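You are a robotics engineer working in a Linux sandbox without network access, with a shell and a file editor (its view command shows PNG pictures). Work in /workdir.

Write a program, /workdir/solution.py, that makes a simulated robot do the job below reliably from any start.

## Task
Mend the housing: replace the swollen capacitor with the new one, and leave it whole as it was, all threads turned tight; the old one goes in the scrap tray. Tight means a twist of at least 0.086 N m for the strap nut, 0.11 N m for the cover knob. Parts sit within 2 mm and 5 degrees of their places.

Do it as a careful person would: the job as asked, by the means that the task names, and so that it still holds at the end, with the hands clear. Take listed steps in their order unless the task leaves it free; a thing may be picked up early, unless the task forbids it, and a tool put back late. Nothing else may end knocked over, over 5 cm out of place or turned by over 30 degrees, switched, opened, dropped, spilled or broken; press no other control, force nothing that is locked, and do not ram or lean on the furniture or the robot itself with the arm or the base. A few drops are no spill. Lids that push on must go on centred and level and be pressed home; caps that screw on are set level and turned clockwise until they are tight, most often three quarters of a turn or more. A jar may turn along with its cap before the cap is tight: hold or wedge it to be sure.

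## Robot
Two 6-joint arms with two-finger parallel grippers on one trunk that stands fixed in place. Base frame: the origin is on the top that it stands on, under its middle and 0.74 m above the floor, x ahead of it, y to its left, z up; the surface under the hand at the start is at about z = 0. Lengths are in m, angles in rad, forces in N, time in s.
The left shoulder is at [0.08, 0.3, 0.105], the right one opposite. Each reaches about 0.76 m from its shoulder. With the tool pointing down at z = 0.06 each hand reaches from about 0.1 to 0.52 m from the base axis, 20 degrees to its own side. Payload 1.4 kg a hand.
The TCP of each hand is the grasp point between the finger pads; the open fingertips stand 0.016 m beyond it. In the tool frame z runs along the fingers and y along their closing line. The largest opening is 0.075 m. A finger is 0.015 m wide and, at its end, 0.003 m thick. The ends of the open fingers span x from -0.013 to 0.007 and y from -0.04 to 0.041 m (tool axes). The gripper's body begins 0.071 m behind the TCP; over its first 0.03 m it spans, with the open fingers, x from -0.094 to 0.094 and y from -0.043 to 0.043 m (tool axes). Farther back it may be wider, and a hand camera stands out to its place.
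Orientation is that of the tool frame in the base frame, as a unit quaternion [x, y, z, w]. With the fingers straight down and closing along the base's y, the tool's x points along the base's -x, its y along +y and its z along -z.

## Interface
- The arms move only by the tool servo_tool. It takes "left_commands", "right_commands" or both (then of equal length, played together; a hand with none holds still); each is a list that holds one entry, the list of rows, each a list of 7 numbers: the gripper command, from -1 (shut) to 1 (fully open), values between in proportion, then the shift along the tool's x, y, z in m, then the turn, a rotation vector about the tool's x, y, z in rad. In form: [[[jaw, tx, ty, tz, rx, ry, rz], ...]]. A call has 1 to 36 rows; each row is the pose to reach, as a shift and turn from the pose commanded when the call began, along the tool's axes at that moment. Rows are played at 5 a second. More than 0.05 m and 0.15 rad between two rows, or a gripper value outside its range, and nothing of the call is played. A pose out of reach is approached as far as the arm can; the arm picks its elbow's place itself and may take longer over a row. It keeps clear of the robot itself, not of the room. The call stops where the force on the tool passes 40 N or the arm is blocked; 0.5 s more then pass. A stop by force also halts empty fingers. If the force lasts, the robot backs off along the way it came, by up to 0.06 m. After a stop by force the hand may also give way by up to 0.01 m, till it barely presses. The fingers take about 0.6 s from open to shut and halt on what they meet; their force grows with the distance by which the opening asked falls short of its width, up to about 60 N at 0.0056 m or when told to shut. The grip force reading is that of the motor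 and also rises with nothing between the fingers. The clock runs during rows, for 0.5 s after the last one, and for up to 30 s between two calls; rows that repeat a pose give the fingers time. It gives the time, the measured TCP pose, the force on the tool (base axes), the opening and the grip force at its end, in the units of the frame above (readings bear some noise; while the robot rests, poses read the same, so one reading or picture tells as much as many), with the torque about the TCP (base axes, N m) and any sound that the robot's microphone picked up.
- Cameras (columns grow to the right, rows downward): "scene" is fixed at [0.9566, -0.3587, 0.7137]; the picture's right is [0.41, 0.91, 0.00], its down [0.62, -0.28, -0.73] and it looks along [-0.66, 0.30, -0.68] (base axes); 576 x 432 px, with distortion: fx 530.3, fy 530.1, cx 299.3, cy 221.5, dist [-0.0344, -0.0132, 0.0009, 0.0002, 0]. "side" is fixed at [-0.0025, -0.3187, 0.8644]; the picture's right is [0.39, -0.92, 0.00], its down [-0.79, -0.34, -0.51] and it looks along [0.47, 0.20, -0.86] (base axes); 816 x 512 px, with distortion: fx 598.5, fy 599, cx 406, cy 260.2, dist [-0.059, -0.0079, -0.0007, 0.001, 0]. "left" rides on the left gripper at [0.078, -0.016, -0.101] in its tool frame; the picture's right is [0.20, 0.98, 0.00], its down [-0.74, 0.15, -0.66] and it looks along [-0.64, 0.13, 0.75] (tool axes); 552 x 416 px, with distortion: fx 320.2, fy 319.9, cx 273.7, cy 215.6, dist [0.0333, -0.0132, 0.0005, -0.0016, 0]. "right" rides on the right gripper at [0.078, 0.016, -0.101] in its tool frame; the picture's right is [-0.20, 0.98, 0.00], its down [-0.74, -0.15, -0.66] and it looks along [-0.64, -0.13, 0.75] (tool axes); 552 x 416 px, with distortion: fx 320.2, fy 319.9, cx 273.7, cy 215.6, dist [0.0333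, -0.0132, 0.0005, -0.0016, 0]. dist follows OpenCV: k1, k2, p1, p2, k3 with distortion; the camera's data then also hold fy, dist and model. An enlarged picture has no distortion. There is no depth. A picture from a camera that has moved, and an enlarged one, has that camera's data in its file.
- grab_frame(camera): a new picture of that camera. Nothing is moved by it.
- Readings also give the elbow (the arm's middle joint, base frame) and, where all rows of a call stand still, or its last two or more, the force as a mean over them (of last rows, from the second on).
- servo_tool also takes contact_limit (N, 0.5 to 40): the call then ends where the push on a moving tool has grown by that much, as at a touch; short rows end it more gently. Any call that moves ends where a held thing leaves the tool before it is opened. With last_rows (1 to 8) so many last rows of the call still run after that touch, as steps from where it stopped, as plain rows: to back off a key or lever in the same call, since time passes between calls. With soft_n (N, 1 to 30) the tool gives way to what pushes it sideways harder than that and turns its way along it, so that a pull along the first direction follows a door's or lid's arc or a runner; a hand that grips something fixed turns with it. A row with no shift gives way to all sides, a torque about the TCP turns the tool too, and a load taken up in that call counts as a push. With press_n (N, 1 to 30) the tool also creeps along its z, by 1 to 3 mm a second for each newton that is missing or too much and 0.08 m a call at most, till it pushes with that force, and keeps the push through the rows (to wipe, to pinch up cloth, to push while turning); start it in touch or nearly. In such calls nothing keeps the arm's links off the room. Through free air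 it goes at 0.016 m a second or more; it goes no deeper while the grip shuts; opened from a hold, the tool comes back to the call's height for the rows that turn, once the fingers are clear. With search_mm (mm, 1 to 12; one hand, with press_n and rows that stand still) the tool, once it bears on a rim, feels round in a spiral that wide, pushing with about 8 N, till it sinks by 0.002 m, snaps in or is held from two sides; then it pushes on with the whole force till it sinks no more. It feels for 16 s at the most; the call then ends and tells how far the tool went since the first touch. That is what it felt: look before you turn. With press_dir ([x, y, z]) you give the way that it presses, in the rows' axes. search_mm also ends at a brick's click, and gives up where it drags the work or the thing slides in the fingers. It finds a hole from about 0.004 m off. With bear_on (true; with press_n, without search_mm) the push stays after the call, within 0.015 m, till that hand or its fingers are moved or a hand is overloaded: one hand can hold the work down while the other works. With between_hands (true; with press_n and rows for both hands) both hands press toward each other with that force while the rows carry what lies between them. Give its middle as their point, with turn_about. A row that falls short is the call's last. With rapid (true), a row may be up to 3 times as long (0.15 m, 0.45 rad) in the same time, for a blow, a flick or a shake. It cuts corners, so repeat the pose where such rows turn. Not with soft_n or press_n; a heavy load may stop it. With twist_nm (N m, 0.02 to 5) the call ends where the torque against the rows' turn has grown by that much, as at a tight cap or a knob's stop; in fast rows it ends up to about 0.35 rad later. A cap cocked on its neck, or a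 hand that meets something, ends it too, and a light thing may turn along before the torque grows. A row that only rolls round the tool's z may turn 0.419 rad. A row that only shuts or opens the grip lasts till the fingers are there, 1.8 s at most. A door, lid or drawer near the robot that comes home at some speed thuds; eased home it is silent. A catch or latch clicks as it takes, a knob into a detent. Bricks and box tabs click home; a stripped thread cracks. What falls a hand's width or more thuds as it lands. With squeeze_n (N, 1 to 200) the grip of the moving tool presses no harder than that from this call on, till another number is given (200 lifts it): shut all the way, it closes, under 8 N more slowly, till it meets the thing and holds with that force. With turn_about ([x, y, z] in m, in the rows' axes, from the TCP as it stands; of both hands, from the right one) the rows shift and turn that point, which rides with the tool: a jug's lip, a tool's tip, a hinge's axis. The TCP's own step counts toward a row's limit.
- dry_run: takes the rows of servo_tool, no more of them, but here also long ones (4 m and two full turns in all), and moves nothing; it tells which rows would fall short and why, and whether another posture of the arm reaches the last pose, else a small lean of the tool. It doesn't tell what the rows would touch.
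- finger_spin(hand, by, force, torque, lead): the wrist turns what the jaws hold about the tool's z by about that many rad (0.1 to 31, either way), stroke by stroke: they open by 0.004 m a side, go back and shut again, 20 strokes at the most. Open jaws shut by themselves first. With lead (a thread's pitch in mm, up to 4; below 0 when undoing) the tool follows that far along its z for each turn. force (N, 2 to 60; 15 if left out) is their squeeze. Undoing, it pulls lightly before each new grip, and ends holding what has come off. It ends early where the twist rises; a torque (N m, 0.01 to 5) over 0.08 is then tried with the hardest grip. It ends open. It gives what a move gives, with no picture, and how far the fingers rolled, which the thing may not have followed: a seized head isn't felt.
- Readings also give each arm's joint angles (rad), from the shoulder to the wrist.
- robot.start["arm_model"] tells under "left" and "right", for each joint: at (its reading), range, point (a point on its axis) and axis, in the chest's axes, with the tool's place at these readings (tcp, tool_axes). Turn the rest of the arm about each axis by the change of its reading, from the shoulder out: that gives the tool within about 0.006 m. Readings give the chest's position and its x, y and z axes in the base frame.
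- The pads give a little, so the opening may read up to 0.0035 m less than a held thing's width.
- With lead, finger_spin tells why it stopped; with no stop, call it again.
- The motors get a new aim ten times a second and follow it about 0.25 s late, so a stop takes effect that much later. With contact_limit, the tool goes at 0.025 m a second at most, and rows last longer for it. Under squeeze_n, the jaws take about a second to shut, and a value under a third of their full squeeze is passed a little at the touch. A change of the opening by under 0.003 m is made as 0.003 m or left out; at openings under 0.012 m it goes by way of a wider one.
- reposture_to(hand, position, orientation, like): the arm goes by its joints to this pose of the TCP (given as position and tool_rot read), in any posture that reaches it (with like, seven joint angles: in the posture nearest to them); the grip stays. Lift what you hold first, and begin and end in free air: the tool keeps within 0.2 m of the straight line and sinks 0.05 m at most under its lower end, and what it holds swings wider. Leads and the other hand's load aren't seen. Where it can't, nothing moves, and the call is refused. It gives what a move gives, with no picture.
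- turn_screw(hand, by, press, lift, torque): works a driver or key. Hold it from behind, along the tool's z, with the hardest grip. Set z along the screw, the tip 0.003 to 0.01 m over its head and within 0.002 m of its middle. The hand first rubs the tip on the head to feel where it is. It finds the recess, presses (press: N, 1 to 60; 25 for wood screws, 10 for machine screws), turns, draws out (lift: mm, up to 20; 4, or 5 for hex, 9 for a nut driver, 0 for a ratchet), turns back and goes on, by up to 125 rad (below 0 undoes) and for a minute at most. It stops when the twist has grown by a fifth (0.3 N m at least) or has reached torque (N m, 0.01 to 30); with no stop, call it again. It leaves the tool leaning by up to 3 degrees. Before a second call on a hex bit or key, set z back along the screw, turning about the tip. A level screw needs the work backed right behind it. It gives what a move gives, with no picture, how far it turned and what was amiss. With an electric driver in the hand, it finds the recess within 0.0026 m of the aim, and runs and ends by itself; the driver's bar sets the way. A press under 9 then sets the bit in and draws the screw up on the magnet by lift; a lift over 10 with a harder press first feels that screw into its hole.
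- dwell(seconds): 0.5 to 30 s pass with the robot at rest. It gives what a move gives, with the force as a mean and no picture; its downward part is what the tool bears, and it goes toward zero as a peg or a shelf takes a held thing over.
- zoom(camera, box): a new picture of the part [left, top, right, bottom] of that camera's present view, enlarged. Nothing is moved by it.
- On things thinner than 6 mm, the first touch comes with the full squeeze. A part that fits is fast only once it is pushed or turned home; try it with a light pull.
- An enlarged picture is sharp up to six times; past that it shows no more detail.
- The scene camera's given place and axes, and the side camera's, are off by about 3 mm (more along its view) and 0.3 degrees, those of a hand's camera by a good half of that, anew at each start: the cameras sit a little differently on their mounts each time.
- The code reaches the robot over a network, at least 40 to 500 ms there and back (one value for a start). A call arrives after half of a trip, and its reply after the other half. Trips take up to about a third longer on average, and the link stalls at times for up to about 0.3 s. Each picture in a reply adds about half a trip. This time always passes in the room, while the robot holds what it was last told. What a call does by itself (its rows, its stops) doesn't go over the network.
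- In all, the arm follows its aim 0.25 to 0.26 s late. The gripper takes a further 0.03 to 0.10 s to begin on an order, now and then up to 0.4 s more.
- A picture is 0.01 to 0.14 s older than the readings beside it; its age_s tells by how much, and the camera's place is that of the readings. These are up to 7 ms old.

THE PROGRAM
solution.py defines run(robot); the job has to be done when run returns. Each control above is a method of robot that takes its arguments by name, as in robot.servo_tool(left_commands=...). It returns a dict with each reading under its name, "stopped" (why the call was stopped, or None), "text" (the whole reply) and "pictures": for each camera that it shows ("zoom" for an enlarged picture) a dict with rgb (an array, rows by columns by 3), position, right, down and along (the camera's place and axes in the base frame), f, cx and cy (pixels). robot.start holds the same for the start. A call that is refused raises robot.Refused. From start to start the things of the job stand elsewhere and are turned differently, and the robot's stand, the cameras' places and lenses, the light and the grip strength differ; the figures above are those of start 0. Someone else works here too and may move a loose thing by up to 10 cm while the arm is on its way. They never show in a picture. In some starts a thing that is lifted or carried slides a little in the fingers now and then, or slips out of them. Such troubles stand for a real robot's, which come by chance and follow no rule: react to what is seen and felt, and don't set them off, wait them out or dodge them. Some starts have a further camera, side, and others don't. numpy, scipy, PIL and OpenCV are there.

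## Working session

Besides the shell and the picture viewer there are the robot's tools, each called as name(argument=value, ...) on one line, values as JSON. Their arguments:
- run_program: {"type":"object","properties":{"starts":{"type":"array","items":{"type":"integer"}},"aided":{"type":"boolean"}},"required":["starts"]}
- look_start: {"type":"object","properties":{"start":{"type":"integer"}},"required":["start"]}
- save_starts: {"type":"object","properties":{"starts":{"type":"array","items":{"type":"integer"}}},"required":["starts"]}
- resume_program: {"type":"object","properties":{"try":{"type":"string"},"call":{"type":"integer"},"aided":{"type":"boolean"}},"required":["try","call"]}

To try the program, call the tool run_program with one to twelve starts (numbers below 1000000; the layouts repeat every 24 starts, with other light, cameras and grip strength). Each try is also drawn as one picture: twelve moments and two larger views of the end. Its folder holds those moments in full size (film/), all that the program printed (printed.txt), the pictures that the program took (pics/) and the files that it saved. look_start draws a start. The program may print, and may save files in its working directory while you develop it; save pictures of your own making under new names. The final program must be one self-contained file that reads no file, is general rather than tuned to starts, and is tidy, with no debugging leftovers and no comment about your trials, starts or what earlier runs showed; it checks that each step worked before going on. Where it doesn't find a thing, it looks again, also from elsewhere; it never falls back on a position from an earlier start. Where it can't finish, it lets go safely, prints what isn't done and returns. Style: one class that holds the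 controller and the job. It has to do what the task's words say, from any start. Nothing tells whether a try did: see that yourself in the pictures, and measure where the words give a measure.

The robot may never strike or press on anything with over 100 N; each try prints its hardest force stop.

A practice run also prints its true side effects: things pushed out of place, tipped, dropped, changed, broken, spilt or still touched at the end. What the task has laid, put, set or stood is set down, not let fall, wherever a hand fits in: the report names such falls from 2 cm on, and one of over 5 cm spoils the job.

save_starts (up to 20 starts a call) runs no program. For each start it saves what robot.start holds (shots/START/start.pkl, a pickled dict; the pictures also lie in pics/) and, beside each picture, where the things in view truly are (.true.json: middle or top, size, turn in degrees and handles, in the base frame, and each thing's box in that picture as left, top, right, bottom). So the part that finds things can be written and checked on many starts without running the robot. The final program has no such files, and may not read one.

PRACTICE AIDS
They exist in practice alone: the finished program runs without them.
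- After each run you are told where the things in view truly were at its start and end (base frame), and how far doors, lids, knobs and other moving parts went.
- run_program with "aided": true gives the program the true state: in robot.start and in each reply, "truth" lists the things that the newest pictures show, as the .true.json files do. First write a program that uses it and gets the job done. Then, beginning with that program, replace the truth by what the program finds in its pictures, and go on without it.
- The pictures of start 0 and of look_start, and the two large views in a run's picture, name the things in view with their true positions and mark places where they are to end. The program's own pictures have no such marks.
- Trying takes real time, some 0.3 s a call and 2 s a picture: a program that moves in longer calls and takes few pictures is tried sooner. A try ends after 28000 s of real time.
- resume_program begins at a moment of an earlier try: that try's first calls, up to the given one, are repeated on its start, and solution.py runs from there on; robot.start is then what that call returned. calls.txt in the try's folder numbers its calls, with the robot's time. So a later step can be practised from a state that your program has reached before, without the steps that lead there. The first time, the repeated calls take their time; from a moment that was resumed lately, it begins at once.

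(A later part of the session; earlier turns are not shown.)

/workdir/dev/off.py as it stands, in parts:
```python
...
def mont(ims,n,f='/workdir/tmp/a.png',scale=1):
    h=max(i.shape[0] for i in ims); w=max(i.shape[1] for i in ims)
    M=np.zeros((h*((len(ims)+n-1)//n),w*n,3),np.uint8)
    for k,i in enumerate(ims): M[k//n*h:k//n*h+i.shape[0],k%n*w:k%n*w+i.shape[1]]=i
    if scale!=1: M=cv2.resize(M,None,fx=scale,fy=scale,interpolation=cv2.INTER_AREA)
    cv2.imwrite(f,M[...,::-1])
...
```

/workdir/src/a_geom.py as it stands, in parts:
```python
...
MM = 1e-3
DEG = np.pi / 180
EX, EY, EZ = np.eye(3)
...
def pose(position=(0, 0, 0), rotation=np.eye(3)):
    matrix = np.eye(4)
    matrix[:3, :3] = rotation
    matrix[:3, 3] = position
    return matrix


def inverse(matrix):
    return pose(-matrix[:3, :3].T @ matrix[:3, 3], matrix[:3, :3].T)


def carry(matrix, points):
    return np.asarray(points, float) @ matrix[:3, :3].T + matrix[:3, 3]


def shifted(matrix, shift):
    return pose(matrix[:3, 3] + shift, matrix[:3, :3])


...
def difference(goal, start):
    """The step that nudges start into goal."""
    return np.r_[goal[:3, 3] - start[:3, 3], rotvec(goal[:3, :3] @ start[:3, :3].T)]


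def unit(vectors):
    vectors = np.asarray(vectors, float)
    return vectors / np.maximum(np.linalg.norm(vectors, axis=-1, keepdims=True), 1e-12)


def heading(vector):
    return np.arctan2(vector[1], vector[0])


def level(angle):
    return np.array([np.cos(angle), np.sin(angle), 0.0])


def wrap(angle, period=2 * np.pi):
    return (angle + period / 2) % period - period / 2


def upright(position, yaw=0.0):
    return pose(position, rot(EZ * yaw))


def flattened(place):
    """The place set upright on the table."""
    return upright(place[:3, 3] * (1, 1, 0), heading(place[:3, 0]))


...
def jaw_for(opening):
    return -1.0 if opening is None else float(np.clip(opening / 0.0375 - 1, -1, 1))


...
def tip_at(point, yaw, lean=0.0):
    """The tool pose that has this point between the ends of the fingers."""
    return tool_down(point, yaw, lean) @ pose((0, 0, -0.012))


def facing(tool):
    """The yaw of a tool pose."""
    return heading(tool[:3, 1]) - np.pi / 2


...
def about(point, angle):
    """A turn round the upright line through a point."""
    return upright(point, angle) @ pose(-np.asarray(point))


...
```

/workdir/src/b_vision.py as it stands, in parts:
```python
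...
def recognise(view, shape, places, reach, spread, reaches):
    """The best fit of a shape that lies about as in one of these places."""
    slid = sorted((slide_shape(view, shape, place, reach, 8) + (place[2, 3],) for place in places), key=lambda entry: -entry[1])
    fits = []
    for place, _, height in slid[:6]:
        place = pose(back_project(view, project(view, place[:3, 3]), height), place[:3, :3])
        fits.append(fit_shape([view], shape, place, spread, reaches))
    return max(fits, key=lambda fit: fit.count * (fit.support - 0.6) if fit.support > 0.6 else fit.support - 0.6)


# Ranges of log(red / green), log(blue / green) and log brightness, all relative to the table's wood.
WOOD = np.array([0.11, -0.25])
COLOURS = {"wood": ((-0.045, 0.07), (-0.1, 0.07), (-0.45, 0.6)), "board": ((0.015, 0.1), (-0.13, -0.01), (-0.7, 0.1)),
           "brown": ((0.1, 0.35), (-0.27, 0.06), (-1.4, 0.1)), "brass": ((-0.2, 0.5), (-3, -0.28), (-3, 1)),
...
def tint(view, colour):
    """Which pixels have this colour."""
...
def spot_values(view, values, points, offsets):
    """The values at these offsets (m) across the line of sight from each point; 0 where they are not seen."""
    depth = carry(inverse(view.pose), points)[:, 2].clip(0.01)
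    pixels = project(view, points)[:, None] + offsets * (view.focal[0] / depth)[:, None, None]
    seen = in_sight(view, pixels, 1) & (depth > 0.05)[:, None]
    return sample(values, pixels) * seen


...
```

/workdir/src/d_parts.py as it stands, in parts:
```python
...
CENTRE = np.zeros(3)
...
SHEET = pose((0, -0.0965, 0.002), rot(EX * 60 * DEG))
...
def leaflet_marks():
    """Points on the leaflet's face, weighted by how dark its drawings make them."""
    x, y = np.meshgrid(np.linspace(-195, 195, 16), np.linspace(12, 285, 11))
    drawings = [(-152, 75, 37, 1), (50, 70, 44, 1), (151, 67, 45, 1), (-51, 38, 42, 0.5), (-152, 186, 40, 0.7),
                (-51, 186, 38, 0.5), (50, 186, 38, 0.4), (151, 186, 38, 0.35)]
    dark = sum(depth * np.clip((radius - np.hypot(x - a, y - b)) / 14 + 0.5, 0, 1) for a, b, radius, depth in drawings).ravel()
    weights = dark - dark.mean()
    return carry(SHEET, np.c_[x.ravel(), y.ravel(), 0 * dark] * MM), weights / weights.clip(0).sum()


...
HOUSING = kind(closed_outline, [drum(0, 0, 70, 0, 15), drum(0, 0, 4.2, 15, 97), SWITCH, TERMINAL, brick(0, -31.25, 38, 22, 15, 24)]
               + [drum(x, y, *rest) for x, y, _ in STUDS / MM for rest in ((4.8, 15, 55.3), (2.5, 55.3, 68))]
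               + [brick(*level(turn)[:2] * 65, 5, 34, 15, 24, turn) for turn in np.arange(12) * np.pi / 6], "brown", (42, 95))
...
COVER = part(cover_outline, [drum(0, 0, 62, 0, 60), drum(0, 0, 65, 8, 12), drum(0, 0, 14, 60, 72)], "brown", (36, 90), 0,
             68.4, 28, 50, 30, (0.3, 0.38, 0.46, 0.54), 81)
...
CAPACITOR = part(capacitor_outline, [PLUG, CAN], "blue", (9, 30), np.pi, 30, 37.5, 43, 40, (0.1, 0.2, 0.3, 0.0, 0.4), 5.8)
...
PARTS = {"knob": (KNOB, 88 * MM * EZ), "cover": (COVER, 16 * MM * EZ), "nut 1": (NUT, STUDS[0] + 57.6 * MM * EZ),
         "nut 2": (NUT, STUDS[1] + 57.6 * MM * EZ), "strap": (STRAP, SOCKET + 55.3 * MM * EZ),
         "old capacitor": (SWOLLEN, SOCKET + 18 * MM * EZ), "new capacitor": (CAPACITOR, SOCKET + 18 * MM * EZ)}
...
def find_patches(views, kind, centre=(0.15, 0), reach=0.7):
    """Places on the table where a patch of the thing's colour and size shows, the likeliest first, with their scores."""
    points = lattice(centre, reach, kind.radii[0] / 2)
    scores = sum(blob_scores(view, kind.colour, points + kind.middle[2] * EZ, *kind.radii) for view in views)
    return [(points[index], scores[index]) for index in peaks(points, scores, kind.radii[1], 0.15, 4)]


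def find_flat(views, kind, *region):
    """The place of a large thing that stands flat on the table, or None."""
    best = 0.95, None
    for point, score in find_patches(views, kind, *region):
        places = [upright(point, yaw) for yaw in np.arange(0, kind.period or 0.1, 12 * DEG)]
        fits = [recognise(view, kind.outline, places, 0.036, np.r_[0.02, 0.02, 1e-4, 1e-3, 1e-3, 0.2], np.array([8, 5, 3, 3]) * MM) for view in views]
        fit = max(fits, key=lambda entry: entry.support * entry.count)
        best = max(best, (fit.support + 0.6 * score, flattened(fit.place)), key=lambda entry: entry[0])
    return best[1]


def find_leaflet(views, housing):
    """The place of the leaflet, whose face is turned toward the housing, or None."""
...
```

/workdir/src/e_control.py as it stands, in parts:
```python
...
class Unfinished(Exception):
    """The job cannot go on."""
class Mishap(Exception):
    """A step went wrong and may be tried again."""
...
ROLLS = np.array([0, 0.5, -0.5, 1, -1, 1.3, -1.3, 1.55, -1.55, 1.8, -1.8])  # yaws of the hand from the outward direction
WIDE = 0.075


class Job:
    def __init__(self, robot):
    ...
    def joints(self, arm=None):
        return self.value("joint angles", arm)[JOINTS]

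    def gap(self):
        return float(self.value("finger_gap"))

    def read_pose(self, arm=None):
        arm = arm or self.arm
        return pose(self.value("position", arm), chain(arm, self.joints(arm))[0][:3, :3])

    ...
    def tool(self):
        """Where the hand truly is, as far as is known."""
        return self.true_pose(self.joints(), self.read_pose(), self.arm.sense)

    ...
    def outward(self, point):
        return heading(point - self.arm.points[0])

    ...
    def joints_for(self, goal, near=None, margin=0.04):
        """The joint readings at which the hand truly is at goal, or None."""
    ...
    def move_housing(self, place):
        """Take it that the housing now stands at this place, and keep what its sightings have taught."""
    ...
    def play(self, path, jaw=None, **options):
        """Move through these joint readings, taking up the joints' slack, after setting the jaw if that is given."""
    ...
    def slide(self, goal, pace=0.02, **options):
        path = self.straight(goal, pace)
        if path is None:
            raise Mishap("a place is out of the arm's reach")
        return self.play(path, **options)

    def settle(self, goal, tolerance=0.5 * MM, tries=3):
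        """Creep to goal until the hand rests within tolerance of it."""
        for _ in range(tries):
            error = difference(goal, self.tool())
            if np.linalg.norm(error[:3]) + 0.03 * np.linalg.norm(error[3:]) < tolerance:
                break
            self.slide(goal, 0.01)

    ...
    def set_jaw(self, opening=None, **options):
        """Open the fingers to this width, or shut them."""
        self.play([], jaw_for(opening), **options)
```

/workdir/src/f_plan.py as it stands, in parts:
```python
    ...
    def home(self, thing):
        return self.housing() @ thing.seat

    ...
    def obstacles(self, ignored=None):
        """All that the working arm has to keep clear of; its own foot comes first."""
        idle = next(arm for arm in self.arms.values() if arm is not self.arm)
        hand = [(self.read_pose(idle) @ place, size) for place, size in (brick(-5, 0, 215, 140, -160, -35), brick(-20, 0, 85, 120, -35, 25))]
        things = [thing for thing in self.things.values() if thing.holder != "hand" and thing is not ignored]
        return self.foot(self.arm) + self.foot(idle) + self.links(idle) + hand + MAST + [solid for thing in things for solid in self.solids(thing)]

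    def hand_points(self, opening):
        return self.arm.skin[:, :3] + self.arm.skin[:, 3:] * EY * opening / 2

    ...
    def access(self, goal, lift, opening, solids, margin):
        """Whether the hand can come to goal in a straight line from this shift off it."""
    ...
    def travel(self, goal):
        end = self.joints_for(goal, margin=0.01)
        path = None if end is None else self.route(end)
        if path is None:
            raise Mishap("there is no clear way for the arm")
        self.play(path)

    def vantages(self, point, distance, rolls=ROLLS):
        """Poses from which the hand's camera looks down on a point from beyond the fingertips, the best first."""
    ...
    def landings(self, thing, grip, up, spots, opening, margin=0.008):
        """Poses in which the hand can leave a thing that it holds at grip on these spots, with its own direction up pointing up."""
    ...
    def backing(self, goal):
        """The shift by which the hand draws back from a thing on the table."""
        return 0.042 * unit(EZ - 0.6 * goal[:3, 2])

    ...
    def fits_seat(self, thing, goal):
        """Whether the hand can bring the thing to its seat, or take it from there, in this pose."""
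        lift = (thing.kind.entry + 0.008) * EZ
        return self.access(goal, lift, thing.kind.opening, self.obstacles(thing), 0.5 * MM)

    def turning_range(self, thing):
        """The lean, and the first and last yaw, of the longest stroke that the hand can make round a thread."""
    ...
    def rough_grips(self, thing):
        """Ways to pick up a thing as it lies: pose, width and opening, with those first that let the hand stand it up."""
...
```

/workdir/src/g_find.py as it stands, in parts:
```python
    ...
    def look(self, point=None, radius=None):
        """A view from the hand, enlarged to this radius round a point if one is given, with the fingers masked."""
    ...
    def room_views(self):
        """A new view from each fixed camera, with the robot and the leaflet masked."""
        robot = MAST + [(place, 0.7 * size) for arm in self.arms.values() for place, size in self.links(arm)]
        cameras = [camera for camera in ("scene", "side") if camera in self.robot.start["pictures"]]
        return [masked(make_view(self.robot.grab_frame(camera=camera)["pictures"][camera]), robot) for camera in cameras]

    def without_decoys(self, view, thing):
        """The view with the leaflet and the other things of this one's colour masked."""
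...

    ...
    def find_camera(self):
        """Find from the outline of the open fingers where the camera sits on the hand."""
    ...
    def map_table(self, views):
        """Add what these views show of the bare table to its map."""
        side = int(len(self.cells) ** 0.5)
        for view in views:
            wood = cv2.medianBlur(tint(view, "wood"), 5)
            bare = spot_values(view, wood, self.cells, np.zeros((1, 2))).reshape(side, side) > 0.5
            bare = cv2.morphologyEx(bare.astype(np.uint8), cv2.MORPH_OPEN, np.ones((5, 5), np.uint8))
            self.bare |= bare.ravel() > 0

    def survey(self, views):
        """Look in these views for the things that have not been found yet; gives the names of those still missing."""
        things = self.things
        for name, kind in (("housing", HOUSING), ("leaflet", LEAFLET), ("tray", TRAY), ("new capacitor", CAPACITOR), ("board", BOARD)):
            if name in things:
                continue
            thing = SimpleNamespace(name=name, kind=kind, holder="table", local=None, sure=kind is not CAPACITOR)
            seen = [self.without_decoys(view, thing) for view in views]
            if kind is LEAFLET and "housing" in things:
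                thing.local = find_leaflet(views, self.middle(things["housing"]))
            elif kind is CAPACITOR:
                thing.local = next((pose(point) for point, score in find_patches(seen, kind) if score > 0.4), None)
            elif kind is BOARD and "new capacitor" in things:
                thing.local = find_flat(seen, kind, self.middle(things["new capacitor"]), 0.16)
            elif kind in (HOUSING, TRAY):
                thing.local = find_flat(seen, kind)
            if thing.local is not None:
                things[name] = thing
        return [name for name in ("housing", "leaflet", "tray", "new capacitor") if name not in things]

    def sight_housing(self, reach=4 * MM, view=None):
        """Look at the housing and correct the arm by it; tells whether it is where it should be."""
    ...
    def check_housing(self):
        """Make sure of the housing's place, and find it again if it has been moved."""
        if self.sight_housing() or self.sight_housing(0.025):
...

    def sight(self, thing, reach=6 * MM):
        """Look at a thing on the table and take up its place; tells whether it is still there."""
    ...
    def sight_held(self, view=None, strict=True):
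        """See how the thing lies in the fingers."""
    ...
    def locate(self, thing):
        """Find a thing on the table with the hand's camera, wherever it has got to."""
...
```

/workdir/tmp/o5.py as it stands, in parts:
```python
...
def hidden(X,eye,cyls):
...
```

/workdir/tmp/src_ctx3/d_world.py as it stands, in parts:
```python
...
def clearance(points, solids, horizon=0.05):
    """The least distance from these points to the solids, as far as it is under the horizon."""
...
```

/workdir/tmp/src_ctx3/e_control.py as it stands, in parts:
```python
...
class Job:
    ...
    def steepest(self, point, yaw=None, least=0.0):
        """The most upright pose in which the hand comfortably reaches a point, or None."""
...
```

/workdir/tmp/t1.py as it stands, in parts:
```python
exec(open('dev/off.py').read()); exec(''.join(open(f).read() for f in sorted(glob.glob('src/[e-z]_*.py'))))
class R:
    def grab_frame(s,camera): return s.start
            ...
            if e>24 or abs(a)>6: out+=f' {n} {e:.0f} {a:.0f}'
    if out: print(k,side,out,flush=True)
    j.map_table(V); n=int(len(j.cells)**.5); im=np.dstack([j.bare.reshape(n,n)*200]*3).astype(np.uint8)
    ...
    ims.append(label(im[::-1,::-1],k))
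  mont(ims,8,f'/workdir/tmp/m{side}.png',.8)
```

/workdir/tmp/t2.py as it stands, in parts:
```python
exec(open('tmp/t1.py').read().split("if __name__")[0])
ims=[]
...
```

View /workdir/tmp/a.png

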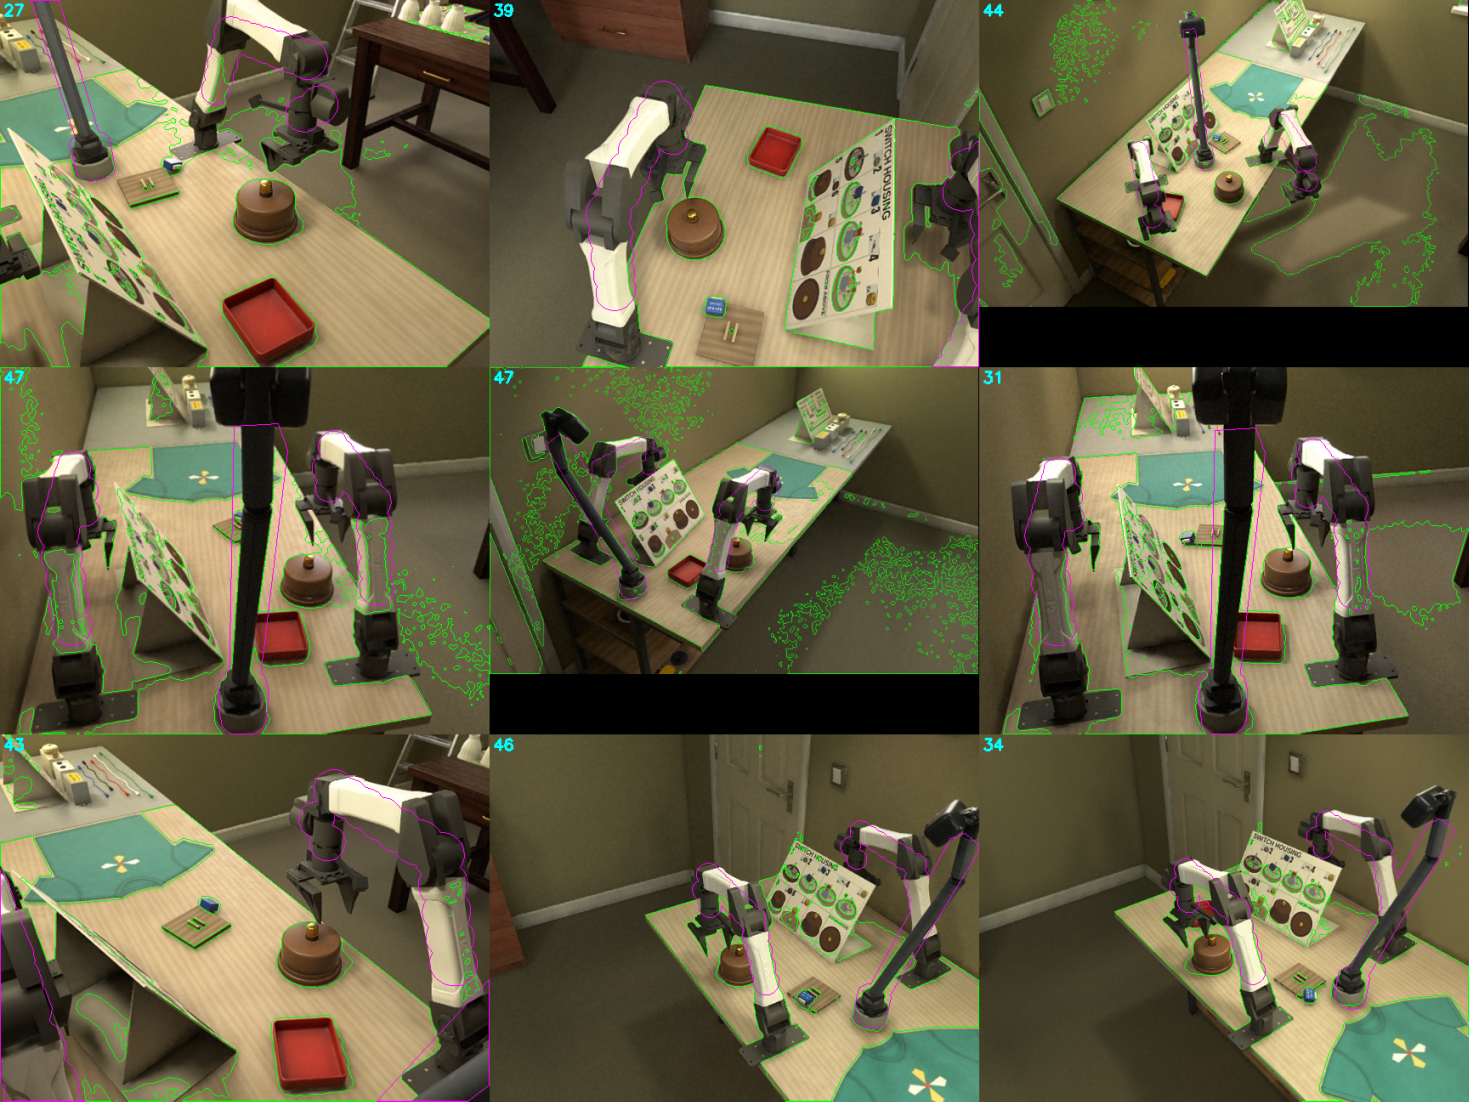

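```bash
cd /workdir && python3 - <<'E'
s=open('src/g_find.py').read()
a=s.index('        side = int(len(self.cells) ** 0.5)\n        for view in views:'); b=s.index('    def survey(')
s=s[:a]+'''        side = int(len(self.cells) ** 0.5)
        marks = [(self.middle(self.things[name]), 0.09) for name in ("housing", "tray") if name in self.things] + [(CENTRE, 0.08)]
        beside = np.any([np.linalg.norm((self.cells - point)[:, :2], axis=1) < radius for point, radius in marks], axis=0)
        for view in views:
            grey = cv2.GaussianBlur(view.image.mean(-1), (0, 0), 1)
            even = np.hypot(*np.gradient(grey)) < 0.028
            bare = spot_values(view, cv2.medianBlur(tint(view, "wood"), 5) * even, self.cells, np.zeros((1, 2))) > 0.7
            bare = cv2.morphologyEx(bare.reshape(side, side).astype(np.uint8), cv2.MORPH_OPEN, np.ones((5, 5), np.uint8))
            regions = cv2.connectedComponents(bare, connectivity=4)[1].ravel()
            self.bare |= np.isin(regions, regions[beside & (regions > 0)])

'''+s[b:]
open('src/g_find.py','w').write(s)
s=open('src/b_vision.py').read()
s=s.replace('"wood": ((-0.045, 0.07), (-0.1, 0.07), (-0.45, 0.6))','"wood": ((-0.045, 0.07), (-0.1, 0.07), (-0.38, 0.6))')
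open('src/b_vision.py','w').write(s)
s=open('src/d_parts.py').read()
s=s.replace('''for a, b, radius, depth in drawings).ravel()
    weights = dark - dark.mean()
    return carry(SHEET, np.c_[x.ravel(), y.ravel(), 0 * dark] * MM), weights / weights.clip(0).sum()''','''for a, b, radius, depth in drawings)
    weights = (dark - cv2.GaussianBlur(dark, (0, 0), 1.6, borderType=cv2.BORDER_REFLECT)).ravel()
    return carry(SHEET, np.c_[x.ravel(), y.ravel(), 0 * weights] * MM), weights / weights.clip(0).sum()''')
s=s.replace('''        places = [upright(point, yaw) for yaw in np.arange(0, kind.period or 0.1, 12 * DEG)]
        fits = [recognise(view, kind.outline, places, 0.036, np.r_[0.02, 0.02, 1e-4, 1e-3, 1e-3, 0.2], np.array([8, 5, 3, 3]) * MM) for view in views]
''','''        fits = []
        for view in views:
            centre = point
            for reach in (0.036, 0.014):
                places = [upright(centre, yaw) for yaw in np.arange(0, kind.period or 0.1, 10 * DEG)]
                fits.append(recognise(view, kind.outline, places, reach, np.r_[0.02, 0.02, 1e-4, 1e-3, 1e-3, 0.2], np.array([6, 4, 3, 2]) * MM))
                centre = fits[-1].place[:3, 3]
''')
s=s.replace("    return best[1]\n\n\ndef find_leaflet","    return best[1]\n\n\ndef find_leaflet").rstrip('\n')
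s=s[:s.rindex("    return best[1]")]+"    DEBUG.append(best[0])\n    return best[1]\n"
open('src/d_parts.py','w').write(s)
s=open('tmp/t1.py').read()
s=s.replace("class R:","DEBUG=[]\nclass R:").replace("    if out: print(k,side,out,flush=True)","    if out: print(k,side,out,round(DEBUG[-1],2),flush=True)").replace("  mont(ims","  print(np.sort(DEBUG))\n  mont(ims")
open('tmp/t1.py','w').write(s)
E
(python3 tmp/t1.py 1 24 48 > tmp/o1.txt 2>&1 &  python3 tmp/t1.py 0 24 48 > tmp/o2.txt 2>&1; wait); cat tmp/o1.txt tmp/o2.txt; python3 -c "
import cv2,numpy as np
cv2.imwrite('tmp/a.png',cv2.resize(cv2.imread('tmp/m1.png'),None,fx=.8,fy=.8,interpolation=cv2.INTER_AREA))"
cat > src/h_skills.py <<'E'

    # -------------------------------------------------------------- taking and leaving things

    def grasp(self, thing, width):
        """Shut the fingers on a thing and check that it is there."""
        place = self.place(thing)
        self.set_jaw(squeeze_n=thing.kind.squeeze)
        if abs(self.gap() - width) > 0.0035 + 0.15 * width:
            self.set_jaw(min(WIDE, max(self.gap(), width) + 0.008))
            self.slide(shifted(self.tool(), 0.03 * EZ))
            thing.sure = thing.holder != "table"
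            raise Mishap(f"the fingers missed the {thing.name}")
        thing.width, thing.local = self.gap(), inverse(self.tool()) @ place
        thing.holder, self.held = "hand", thing

    def release(self, holder, place, opening):
        thing, self.held = self.held, None
        self.slide(self.tool())
        thing.holder, thing.local = holder, place
        self.set_jaw(opening)

    def let_fall(self):
        """Note that the held thing has left the fingers."""
        thing, self.held = self.held, None
        thing.local, thing.holder, thing.sure = flattened(self.place(thing)), "table", False
        return thing

    def pick(self, thing, goal, width, opening):
        """Pick a thing up from the table, following it with the camera on the way down."""
        self.set_jaw(opening)
        self.travel(shifted(goal, self.backing(goal)))
        for share in (0.45, 0.0):
            before = self.place(thing)
            if not self.sight(thing, 8 * MM if share else 3 * MM):
                thing.sure = False
                raise Mishap(f"the {thing.name} is not where it was")
            middle = carry(before, thing.kind.middle)
            goal = shifted(about(middle, difference(self.place(thing), before)[5]) @ goal, self.middle(thing) - middle)
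            self.slide(shifted(goal, share * self.backing(goal)), 0.008)
        self.settle(goal, 0.7 * MM)
        self.grasp(thing, width)
        self.slide(shifted(self.tool(), self.backing(goal)), 0.01)

    def set_down(self, plan, floor=0.0):
        """Lower the held thing until it bears on the floor, in the first pose that the plan gives for its grip, and let go."""
        thing = self.held
        opening = max(thing.width + 0.012, thing.kind.opening)
        goal = next(plan(inverse(thing.local), opening), None)
        if goal is None:
            raise Mishap(f"there is no place to leave the {thing.name}")
        self.travel(shifted(goal, self.backing(goal)))
        before = thing.local
        seen = self.sight_held()
        if np.linalg.norm(difference(thing.local, before)[3:]) > 2 * DEG and (goal @ before)[2, 2] > 0.99:
            goal = next(plan(inverse(thing.local), opening), goal)
            self.travel(shifted(goal, self.backing(goal)))
        goal = shifted(goal, (floor - carry(goal @ thing.local, thing.kind.skin)[:, 2].min()) * EZ)
        self.slide(shifted(goal, 0.012 * EZ), 0.015)
        for depth in (0.004, 0.009, 0.014):
            self.slide(shifted(goal, -depth * EZ), 0.004, bound=True)
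            if self.tool()[2, 3] > goal[2, 3] - depth + 0.0025:
                break
        else:
            self.bare &= np.linalg.norm((self.cells - goal[:3, 3])[:, :2], axis=1) > 0.05
            self.slide(shifted(goal, self.backing(goal)))
            raise Mishap(f"the {thing.name} met no ground")
        place = self.place(thing)
        standing = seen and place[2, 2] > 0.99
        self.release("table", upright(place[:3, 3], heading(place[:3, 0])) if standing else place, opening)
        thing.sure = seen
        self.slide(shifted(self.tool(), self.backing(goal)), 0.012)

    def parking(self, thing, up, near):
        """A plan for leaving a thing on the table with its own direction up pointing up."""
        spots = self.spots(thing, near)
        return lambda grip, opening: self.landings(thing, grip, up, spots, opening)

    def park(self):
        thing = self.held
        self.set_down(self.parking(thing, EZ, self.middle(thing)))

    def standing(self, thing):
        return thing.local[2, 2] > 0.9999

    def first_grip(self, thing, righting=False):
        """The best way to pick up a thing as it lies, or None; righting: only one in which the hand can stand it up."""
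        solids, down = self.obstacles(thing), -self.place(thing)[:3, 2]
        for goal, width, opening in self.rough_grips(thing):
            if righting and goal[:3, 2] @ down < np.cos(42 * DEG):
                return None
            if self.access(goal, self.backing(goal), opening, solids, 1.5 * MM):
                return goal, width, opening
        return None

    def righting(self, thing):
        """A plan for leaving a thing upright where the hand can take it again, or else lying so that it can be stood up."""
        near = self.housing()[:3, 3]
        spots = self.spots(thing, near)
        lying = max(np.r_[np.eye(3), -np.eye(3)], key=lambda axis: self.place(thing)[2, :3] @ axis)

        def plan(grip, opening):
            if grip[2, 2] < -np.cos(50 * DEG):
                for goal in self.landings(thing, grip, EZ, spots[:20], opening, 0.006):
                    solids = self.obstacles(thing)
                    holds = list(self.holds(thing, goal @ inverse(grip), thing.kind.leans[:1]))
                    if all(self.access(hold, self.backing(hold), thing.kind.opening, solids, 0.006) for hold in holds[:2]):
                        yield goal
            for goal in self.landings(thing, grip, lying, spots, opening):
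                place = goal @ inverse(grip)
                steep = tip_at(carry(place, thing.kind.middle) + 0.005 * EZ, heading(-place[:3, 2]), 49 * DEG) @ pose((0, 0, 0.003))
                if self.access(steep, self.backing(steep), opening, self.obstacles(thing), 0.008):
                    yield goal
            yield from self.landings(thing, grip, lying, spots, opening)
        return plan

    def stand_up(self, thing):
        """See to it that a thing stands upright on the table."""
        for _ in range(5):
            if not self.held:
                if not thing.sure:
                    self.locate(thing)
                if self.standing(thing) and self.reach(self.middle(thing)) < 0.45:
                    return
                grip = self.first_grip(thing)
                if grip is None:
                    raise Unfinished(f"the {thing.name} lies where the hand cannot take it")
                self.pick(thing, *grip)
                self.sight_held()
            self.set_down(self.righting(thing))
            thing.sure = thing.sure and self.sight(thing)
        raise Mishap(f"the {thing.name} does not stay upright")

    def fetch(self, thing):
        """Pick a part up from the table in a grip with which it can be fitted."""
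        self.stand_up(thing)
        place, kind, solids = self.place(thing), thing.kind, self.obstacles(thing)
        leans = self.turning_range(thing)[:1] if kind.pitch else None
        for turn in (0, np.pi) if kind.period else (0,):
            for goal in self.holds(thing, place, leans):
                seated = self.home(thing) @ upright(CENTRE, turn) @ inverse(place) @ goal
                if self.access(goal, self.backing(goal), kind.opening, solids, 2 * MM) and (kind.pitch or self.fits_seat(thing, seated)):
                    self.pick(thing, goal, kind.width, kind.opening + 0.004)
                    thing.turn = turn
                    return
        raise Unfinished(f"the hand cannot hold the {thing.name} so as to fit it")

    # -------------------------------------------------------------- working in the housing

    def reach_into(self, thing, aim):
        """Bring the open fingers round a part of the housing; aim gives their pose."""
        self.set_jaw(thing.kind.opening)
        self.travel(shifted(aim(), 0.028 * EZ))
        self.check_housing()
        self.slide(shifted(aim(), 0.014 * EZ), 0.01)
        self.settle(shifted(aim(), 0.014 * EZ), tries=1)
        self.slide(aim(), 0.005)
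        self.settle(aim())

    def draw_out(self, thing):
        """Lift the held part straight off its seat."""
        goal = shifted(self.tool(), (self.home(thing)[2, 3] + thing.kind.entry + 0.008 - self.place(thing)[2, 3]) * EZ)
        self.slide(shifted(self.tool(), 0.013 * EZ), 0.002, bound=True)
        self.slide(goal, 0.008, bound=True)
        if self.tool()[2, 3] < goal[2, 3] - 0.005:
            self.slide(shifted(self.tool(), -0.003 * EZ))
            self.release("housing", thing.seat, thing.kind.opening)
            raise Mishap(f"the {thing.name} does not come off")

    def lift_off(self, thing):
        goal = next((goal for goal in self.holds(thing, self.home(thing)) if self.fits_seat(thing, goal)), None)
        if goal is None:
            raise Unfinished(f"the hand cannot get at the {thing.name}")
        grip = inverse(self.housing()) @ goal
        self.reach_into(thing, lambda: self.housing() @ grip)
        self.grasp(thing, thing.kind.width)
        self.draw_out(thing)

    def stroke(self, thing, grip, start, end, rise, pull=0.0, step=0.27, **options):
        """Turn the hand round a thread from one yaw to another, holding its part at grip and following its rise."""
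        axis, q, path = self.place_on_thread(thing), self.joints(), []
        count = int(abs(end - start) / step) + 1
        for share, extra in [((k + 1) / count, 0) for k in range(count)] + [(1, pull / 2), (1, pull)] * (pull != 0):
            q = self.joints_for(upright(axis + (share * rise + extra) * EZ, start + share * (end - start)) @ grip, q, 0.005)
            if q is None:
                raise Mishap("a stroke is out of the arm's reach")
            path.append(q)
        return self.play(path, **({"rapid": True} if step > 0.14 else {}), **options)

    def place_on_thread(self, thing):
        return self.home(thing)[:3, 3] + thing.raised * EZ

    def unscrew(self, thing):
        """Turn a nut or the knob until it comes off in the fingers."""
        kind = thing.kind
        lean, first, last = self.turning_range(thing)
        grip, rise = tip_at(kind.hold * EZ, 0, lean), kind.pitch * (last - first) / (2 * np.pi)

        def aim():
            return upright(self.place_on_thread(thing), first) @ grip

        self.reach_into(thing, aim)
        for count in range(int(3 * kind.rest / rise)):
            pull = 0.006 * (thing.raised + rise > 0.55 * kind.rest)
            self.stroke(thing, grip, first, last, rise, pull, jaw=-1.0, bound=True, squeeze_n=kind.squeeze)
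            if self.gap() < 0.7 * kind.width:
                raise Mishap(f"the fingers missed the {thing.name}")
            thing.raised = min(thing.raised + rise, kind.rest)
            if pull and self.tool()[2, 3] > aim()[2, 3] + 0.6 * pull:
                thing.holder, thing.local, thing.width, self.held = "hand", inverse(grip), self.gap(), thing
                return self.draw_out(thing)
            self.stroke(thing, grip, last, first, 0, jaw=jaw_for(kind.opening))
            if count % 4 == 0:
                self.check_housing()
            self.settle(aim(), MM, 1)
        raise Unfinished(f"the {thing.name} does not come loose")

    def take_off(self, thing):
        if thing.holder == "housing":
            (self.unscrew if thing.kind.pitch else self.lift_off)(thing)
        if thing.holder == "hand":
            self.park()

    def scrap(self, thing):
        """Pull the old capacitor and set it down in the tray."""
        tray = self.things["tray"]
        if thing.holder == "housing":
            self.lift_off(thing)
        elif thing.holder == "table":
            self.locate(thing)
            if self.in_tray(thing):
                return
            self.pick(thing, *self.first_grip(thing))
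        self.locate(tray)
        self.set_down(self.binning(thing), 0.004)

    def in_tray(self, thing):
        return (np.abs(carry(inverse(self.place(self.things["tray"])), self.middle(thing))[:2]) < (0.06, 0.05)).all()

    def binning(self, thing):
        """A plan for leaving a capacitor in the tray, as upright and as near its middle as the arm can."""
        tray = self.things["tray"]
        offsets = sorted(([x, y, 0.004] for x in np.linspace(-0.032, 0.032, 5) for y in np.linspace(-0.022, 0.022, 3)), key=np.linalg.norm)
        walls = self.solids(tray)[1:]

        def plan(grip, opening):
            for tilt in np.arange(0, 1.3, 0.15):
                up = np.cos(tilt) * EZ + np.sin(tilt) * unit(-grip[:3, 0] * (1, 1, 0))
                for goal in self.landings(thing, grip, up, carry(self.place(tray), offsets), opening, 0.006):
                    if clearance(carry(goal @ inverse(grip), thing.kind.skin), walls) > 0.008:
                        yield goal
        return plan

    def seat(self, thing, aim, rests):
        """Lower the held part onto its seat, feeling round for it; aim gives the part's place, rests whether it has got there."""
        kind = thing.kind
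        over = (kind.entry + 0.006) * EZ
        self.travel(shifted(aim() @ inverse(thing.local), over + 0.002 * EZ))
        for count, offset in enumerate(PROBES):
            if count % 3 == 0:
                view = self.look(self.place(thing)[:3, 3] * (1, 1, 0) + 0.05 * EZ, 0.075) if kind is not COVER else None
                if not self.sight_held():
                    raise Mishap(f"the {thing.name} lies askew in the fingers")
                if view and not self.sight_housing(view=view):
                    self.check_housing()
            goal = shifted(aim() @ inverse(thing.local), offset * (1.7 if kind is not CAPACITOR else 1))
            self.slide(shifted(goal, over - 0.003 * EZ), 0.005)
            self.settle(shifted(goal, over - 0.003 * EZ), 0.35 * MM)
            if rests(goal):
                return
            self.slide(shifted(self.tool(), (goal[2, 3] - self.tool()[2, 3]) * EZ + over), 0.008, bound=True)
        raise Mishap(f"the {thing.name} does not go onto its seat")

    def press(self, goal, depth, pace=0.003):
        """Push down to this depth under goal, and give the height over goal at which the hand comes to rest."""
        self.slide(shifted(goal, -depth * EZ), pace, bound=True)
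        return self.tool()[2, 3] - goal[2, 3]

    def fit(self, thing):
        """Put the held capacitor, strap or cover in its place."""
        kind = thing.kind

        def rests(goal):
            if kind is CAPACITOR:
                return self.press(goal, 0.007) < kind.entry - MM and self.press(goal, 0.022) < 1.2 * MM
            if kind is COVER and self.press(shifted(goal, 0.03 * EZ), 0, 0.01) > 0.004:
                return False
            return self.press(goal, 0.003) < 1.8 * MM

        self.seat(thing, lambda: self.home(thing) @ upright(CENTRE, thing.turn), rests)
        self.release("housing", thing.seat, kind.opening)
        self.slide(shifted(self.tool(), 0.028 * EZ), 0.01)

    def start_thread(self, thing):
        """Set the held nut or knob on its thread and turn it until the thread holds it."""
        kind = thing.kind
        _, first, last = self.turning_range(thing)

        def aim():
            return upright(self.home(thing)[:3, 3], last + heading(thing.local[:3, :3] @ EX * (-1, 1, 1)))

        def rests(goal):
            height = self.press(shifted(goal, kind.rest * EZ), 0.003)
            if height > 0.003:
                return False
            thing.raised = kind.rest + height
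            start, grip = facing(self.tool()), inverse(upright(self.place_on_thread(thing), facing(self.tool()))) @ self.tool()
            start = last + wrap(start - last)
            self.stroke(thing, shifted(grip, -0.002 * EZ), start, first, 0, 0.009, bound=True)
            if self.tool()[2, 3] < (self.place_on_thread(thing) + grip[:3, 3])[2] + 0.003:
                return True
            self.slide(shifted(self.tool(), 0.005 * EZ))
            self.stroke(thing, shifted(grip, 0.012 * EZ), first, last, 0)
            return False

        self.seat(thing, aim, rests)
        thing.raised = kind.rest - kind.pitch * (last - first) / (2 * np.pi)
        self.release("housing", thing.seat, kind.opening)

    def tighten(self, thing):
        """Turn a nut or the knob down until its twist stops the hand twice running."""
        kind = thing.kind
        lean, first, last = self.turning_range(thing)
        grip, stops = tip_at(kind.hold * EZ, 0, lean), 0

        def aim():
            return upright(self.place_on_thread(thing), last) @ grip

        if np.linalg.norm(carry(self.tool(), 0.012 * EZ) - carry(aim(), 0.012 * EZ)) > 0.005:
            self.reach_into(thing, aim)
        for count in range(int(3 * kind.rest / kind.pitch * 2 * np.pi / (last - first))):
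            now = last + wrap(facing(self.tool()) - last + 3) - 3
            self.stroke(thing, grip, now, last, 0, jaw=jaw_for(kind.opening))
            if count % 4 == 1:
                self.check_housing()
            self.settle(aim(), MM, 1)
            drop = min(thing.raised, kind.pitch * (last - first) / (2 * np.pi))
            if thing.raised - drop > 0.8 * kind.pitch:
                stopped = self.stroke(thing, grip, last, first, -drop, jaw=-1.0, bound=True, squeeze_n=kind.squeeze)
            else:
                stopped = self.stroke(thing, grip, last, first, -drop, step=0.07 if stops else 0.135, jaw=-1.0, bound=True, squeeze_n=40, twist_nm=kind.twist)
            if self.gap() < 0.7 * kind.width:
                raise Mishap(f"the fingers missed the {thing.name}")
            turned = -(wrap(facing(self.tool()) - last + 3) - 3)
            thing.raised = max(0.0, thing.raised - kind.pitch * turned / (2 * np.pi))
            stops = stops + 1 if stopped and (turned < 0.6 or not stops) else int(bool(stopped))
            if stops == 2:
                self.set_jaw(kind.opening)
                self.slide(shifted(self.tool(), 0.028 * EZ), 0.01)
                return
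        raise Unfinished(f"the {thing.name} does not get tight")

    def put_on(self, thing):
        if thing.holder == "table":
            self.fetch(thing)
        if thing.holder == "hand":
            (self.start_thread if thing.kind.pitch else self.fit)(thing)
        if thing.kind.pitch:
            self.tighten(thing)

    # -------------------------------------------------------------- the whole job

    def lookouts(self):
        """High poses of the hand from which its camera overlooks the table."""
        base = self.arm.points[0] * (1, 1, 0)
        inward = -np.sign(base[1])
        goals = (self.steepest(base + 0.28 * level(inward * turn) + 0.4 * EZ, roll) for turn in (0.0, 0.9, -0.9, 1.7) for roll in (1.8, -1.8))
        return (goal for goal in goals if goal is not None)

    def take_stock(self):
        """Find the things, moving the arms out of the way and looking from the hands where some are hidden."""
        views = self.room_views()
        missing = self.survey(views)
        near = self.middle(self.things["housing"]) if "housing" in self.things else CENTRE
        for self.arm in sorted(self.arms.values(), key=lambda arm: self.reach(near, arm)):
            for goal in self.lookouts() if missing else ():
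                self.travel(goal)
                missing = self.survey(self.room_views()) and self.survey([self.look()])
                if not missing:
                    break
        if set(missing) - {"leaflet"}:
            raise Unfinished(f"not found: {', '.join(missing)}")
        self.map_table(views)

    def choose_arm(self):
        """Take the arm that reaches everything best, and put the other out of its way."""
        points = np.array([self.middle(self.things[name]) for name in ("housing", "tray", "new capacitor")])
        arm, idle = sorted(self.arms.values(), key=lambda arm: (self.reach(points, arm) * (1.55, 1.03, 1)).max())
        hand = self.read_pose(idle)[:3, 3]
        if np.linalg.norm((points - hand)[:, :2], axis=1).min() < 0.27 and self.reach(points, idle).min() < 0.33:
            self.arm = idle
            turn = max(np.linspace(-1.6, 1.6, 9), key=lambda turn: np.linalg.norm(points - idle.points[0] - 0.25 * level(turn), axis=1).min())
            self.travel(self.steepest(idle.points[0] * (1, 1, 0) + 0.25 * level(turn) + 0.32 * EZ))
        self.arm = arm
        housing = self.things["housing"]
        arm.guess[17:19] = arm.fix[17:19] = housing.local[:2, 3]
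        housing.holder, housing.local = "housing", np.eye(4)
        for name, (kind, seat) in PARTS.items():
            thing = self.things.setdefault(name, SimpleNamespace(name=name, kind=kind, holder="housing", local=pose(seat), sure=True))
            thing.seat, thing.raised, thing.turn = pose(seat), 0.0, 0.0

    def study_housing(self):
        """Look at the housing from several sides, which shows how the arm's readings err."""
        found, camera_known = 0, self.arm.guess[11:14].any()
        self.set_jaw(WIDE)
        for rolls in ((0, 0.4, -0.4), (1.2, 0.8, 0.4), (-1.2, -0.8, -0.4), (0, 0.4, -0.4)):
            point = self.housing()[:3, 3] + (0.06 if found < 3 else 0.045) * EZ
            goal = next((goal for roll in rolls for goal in self.vantages(point, 0.1, [roll])), None)
            if goal is not None:
                self.travel(goal)
                camera_known = camera_known or self.find_camera()
                found += self.sight_housing(0.03 if found < 2 else 0.01)
        if found < 2:
            self.things["housing"].sure = False
            raise Mishap("the housing is not where it was")

    def find_housing(self):
        """Find the housing again after it has been moved."""
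        housing = self.things["housing"]
        self.travel(self.steepest(self.arm.points[0] * (1, 1, 0) + 0.22 * level(self.outward(self.tool()[:3, 3])) + 0.25 * EZ))
        views = [self.without_decoys(view, housing) for view in self.room_views()]
        found = find_patches(views, HOUSING, self.housing()[:3, 3], 0.2)
        if not found:
            raise Unfinished("the housing cannot be found")
        self.move_housing(upright(found[0][0], heading(self.housing()[:3, 0])))
        housing.sure = True
        self.study_housing()

    def attempt(self, step, *arguments):
        """Do a step, and do it again after a mishap."""
        for _ in range(6):
            try:
                if "housing" in self.things and not self.things["housing"].sure:
                    self.find_housing()
                return step(*arguments)
            except Mishap as mishap:
                print(f"Trying again: {mishap}.")
                reason = mishap
        raise Unfinished(reason)

    def reserve(self):
        """Keep room for the hand at the tray and for the cover on the table."""
        old, cover = self.things["old capacitor"], self.things["cover"]
        goal = next(self.binning(old)(tip_at(CAPACITOR.hold * EZ, np.pi / 2, 0.1), 0.05), None)
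        if goal is not None:
            self.reserved[old.name] = carry(goal, self.hand_points(0.05)), []
        for spot in self.spots(cover, self.housing()[:3, 3])[:1]:
            self.reserved[cover.name] = np.zeros((0, 3)), self.solids(cover, pose(spot))

    def withdraw(self):
        """Take the open hand up and away from everything."""
        self.set_jaw(WIDE)
        base = self.arm.points[0] * (1, 1, 0)
        self.travel(self.steepest(base + 0.25 * level(self.outward(self.tool()[:3, 3])) + 0.22 * EZ))

    def mend(self):
        things = self.things
        self.attempt(self.take_stock)
        self.attempt(self.choose_arm)
        self.attempt(self.study_housing)
        self.map_table(self.room_views())
        self.reserve()
        new = things["new capacitor"]
        self.attempt(self.stand_up, new)
        self.reserved[new.name] = np.vstack([carry(hold, self.hand_points(0.05)) for hold in self.holds(new, self.place(new), (0.1,))]), []
        names = ["knob", "cover", "nut 1", "nut 2", "strap"]
        for name in names:
            self.attempt(self.take_off, things[name])
            if name == "cover":
                self.attempt(self.study_housing)
        self.attempt(self.scrap, things["old capacitor"])
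        for name in [new.name] + names[::-1]:
            self.attempt(self.put_on, things[name])
        self.attempt(self.withdraw)
E
python3 - <<'E'
s=open('/workdir/src/e_control.py').read()
s=s.replace("WIDE = 0.075\n","""WIDE = 0.075
# Where a part is tried, round the place at which its seat is seen.
PROBES = [CENTRE] + [radius * MM * level(turn * 2 * np.pi / count) for radius, count in ((1.1, 6), (2.1, 9)) for turn in range(count)]
""")
open('/workdir/src/e_control.py','w').write(s)
E
```

```text
27 1  tray 3 -89 1.08
31 1  new capacitor 27 -0 board 25 -2 1.0
37 1  board 12 -90 1.21
43 1  board 12 -90 0.61
47 1  tray 8 -90 new capacitor NONE board NONE 1.07
[0.58 0.61 0.79 0.81 0.92 0.96 1.   1.01 1.07 1.08 1.1  1.13 1.17 1.18 1.2  1.21 1.23 1.23 1.23 1.24 1.26 1.27 1.28 1.3 ]
28 0  board 86 81 0.61
31 0  new capacitor 27 -0 board 25 -2 0.44
32 0  new capacitor 26 0 0.42
34 0  tray NONE 0.55
35 0  new capacitor NONE board NONE 0.59
37 0  board 12 -90 0.62
43 0  leaflet NONE board 11 90 0.3
44 0  new capacitor 24 -0 0.43
46 0  tray NONE 0.59
47 0  leaflet 667 174 tray 18 -90 new capacitor NONE board NONE 0.3
[0.3  0.3  0.33 0.42 0.43 0.44 0.48 0.51 0.55 0.58 0.58 0.59 0.59 0.61 0.61 0.61 0.62 0.63 0.63 0.64 0.65 0.66 0.67 0.67]
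```

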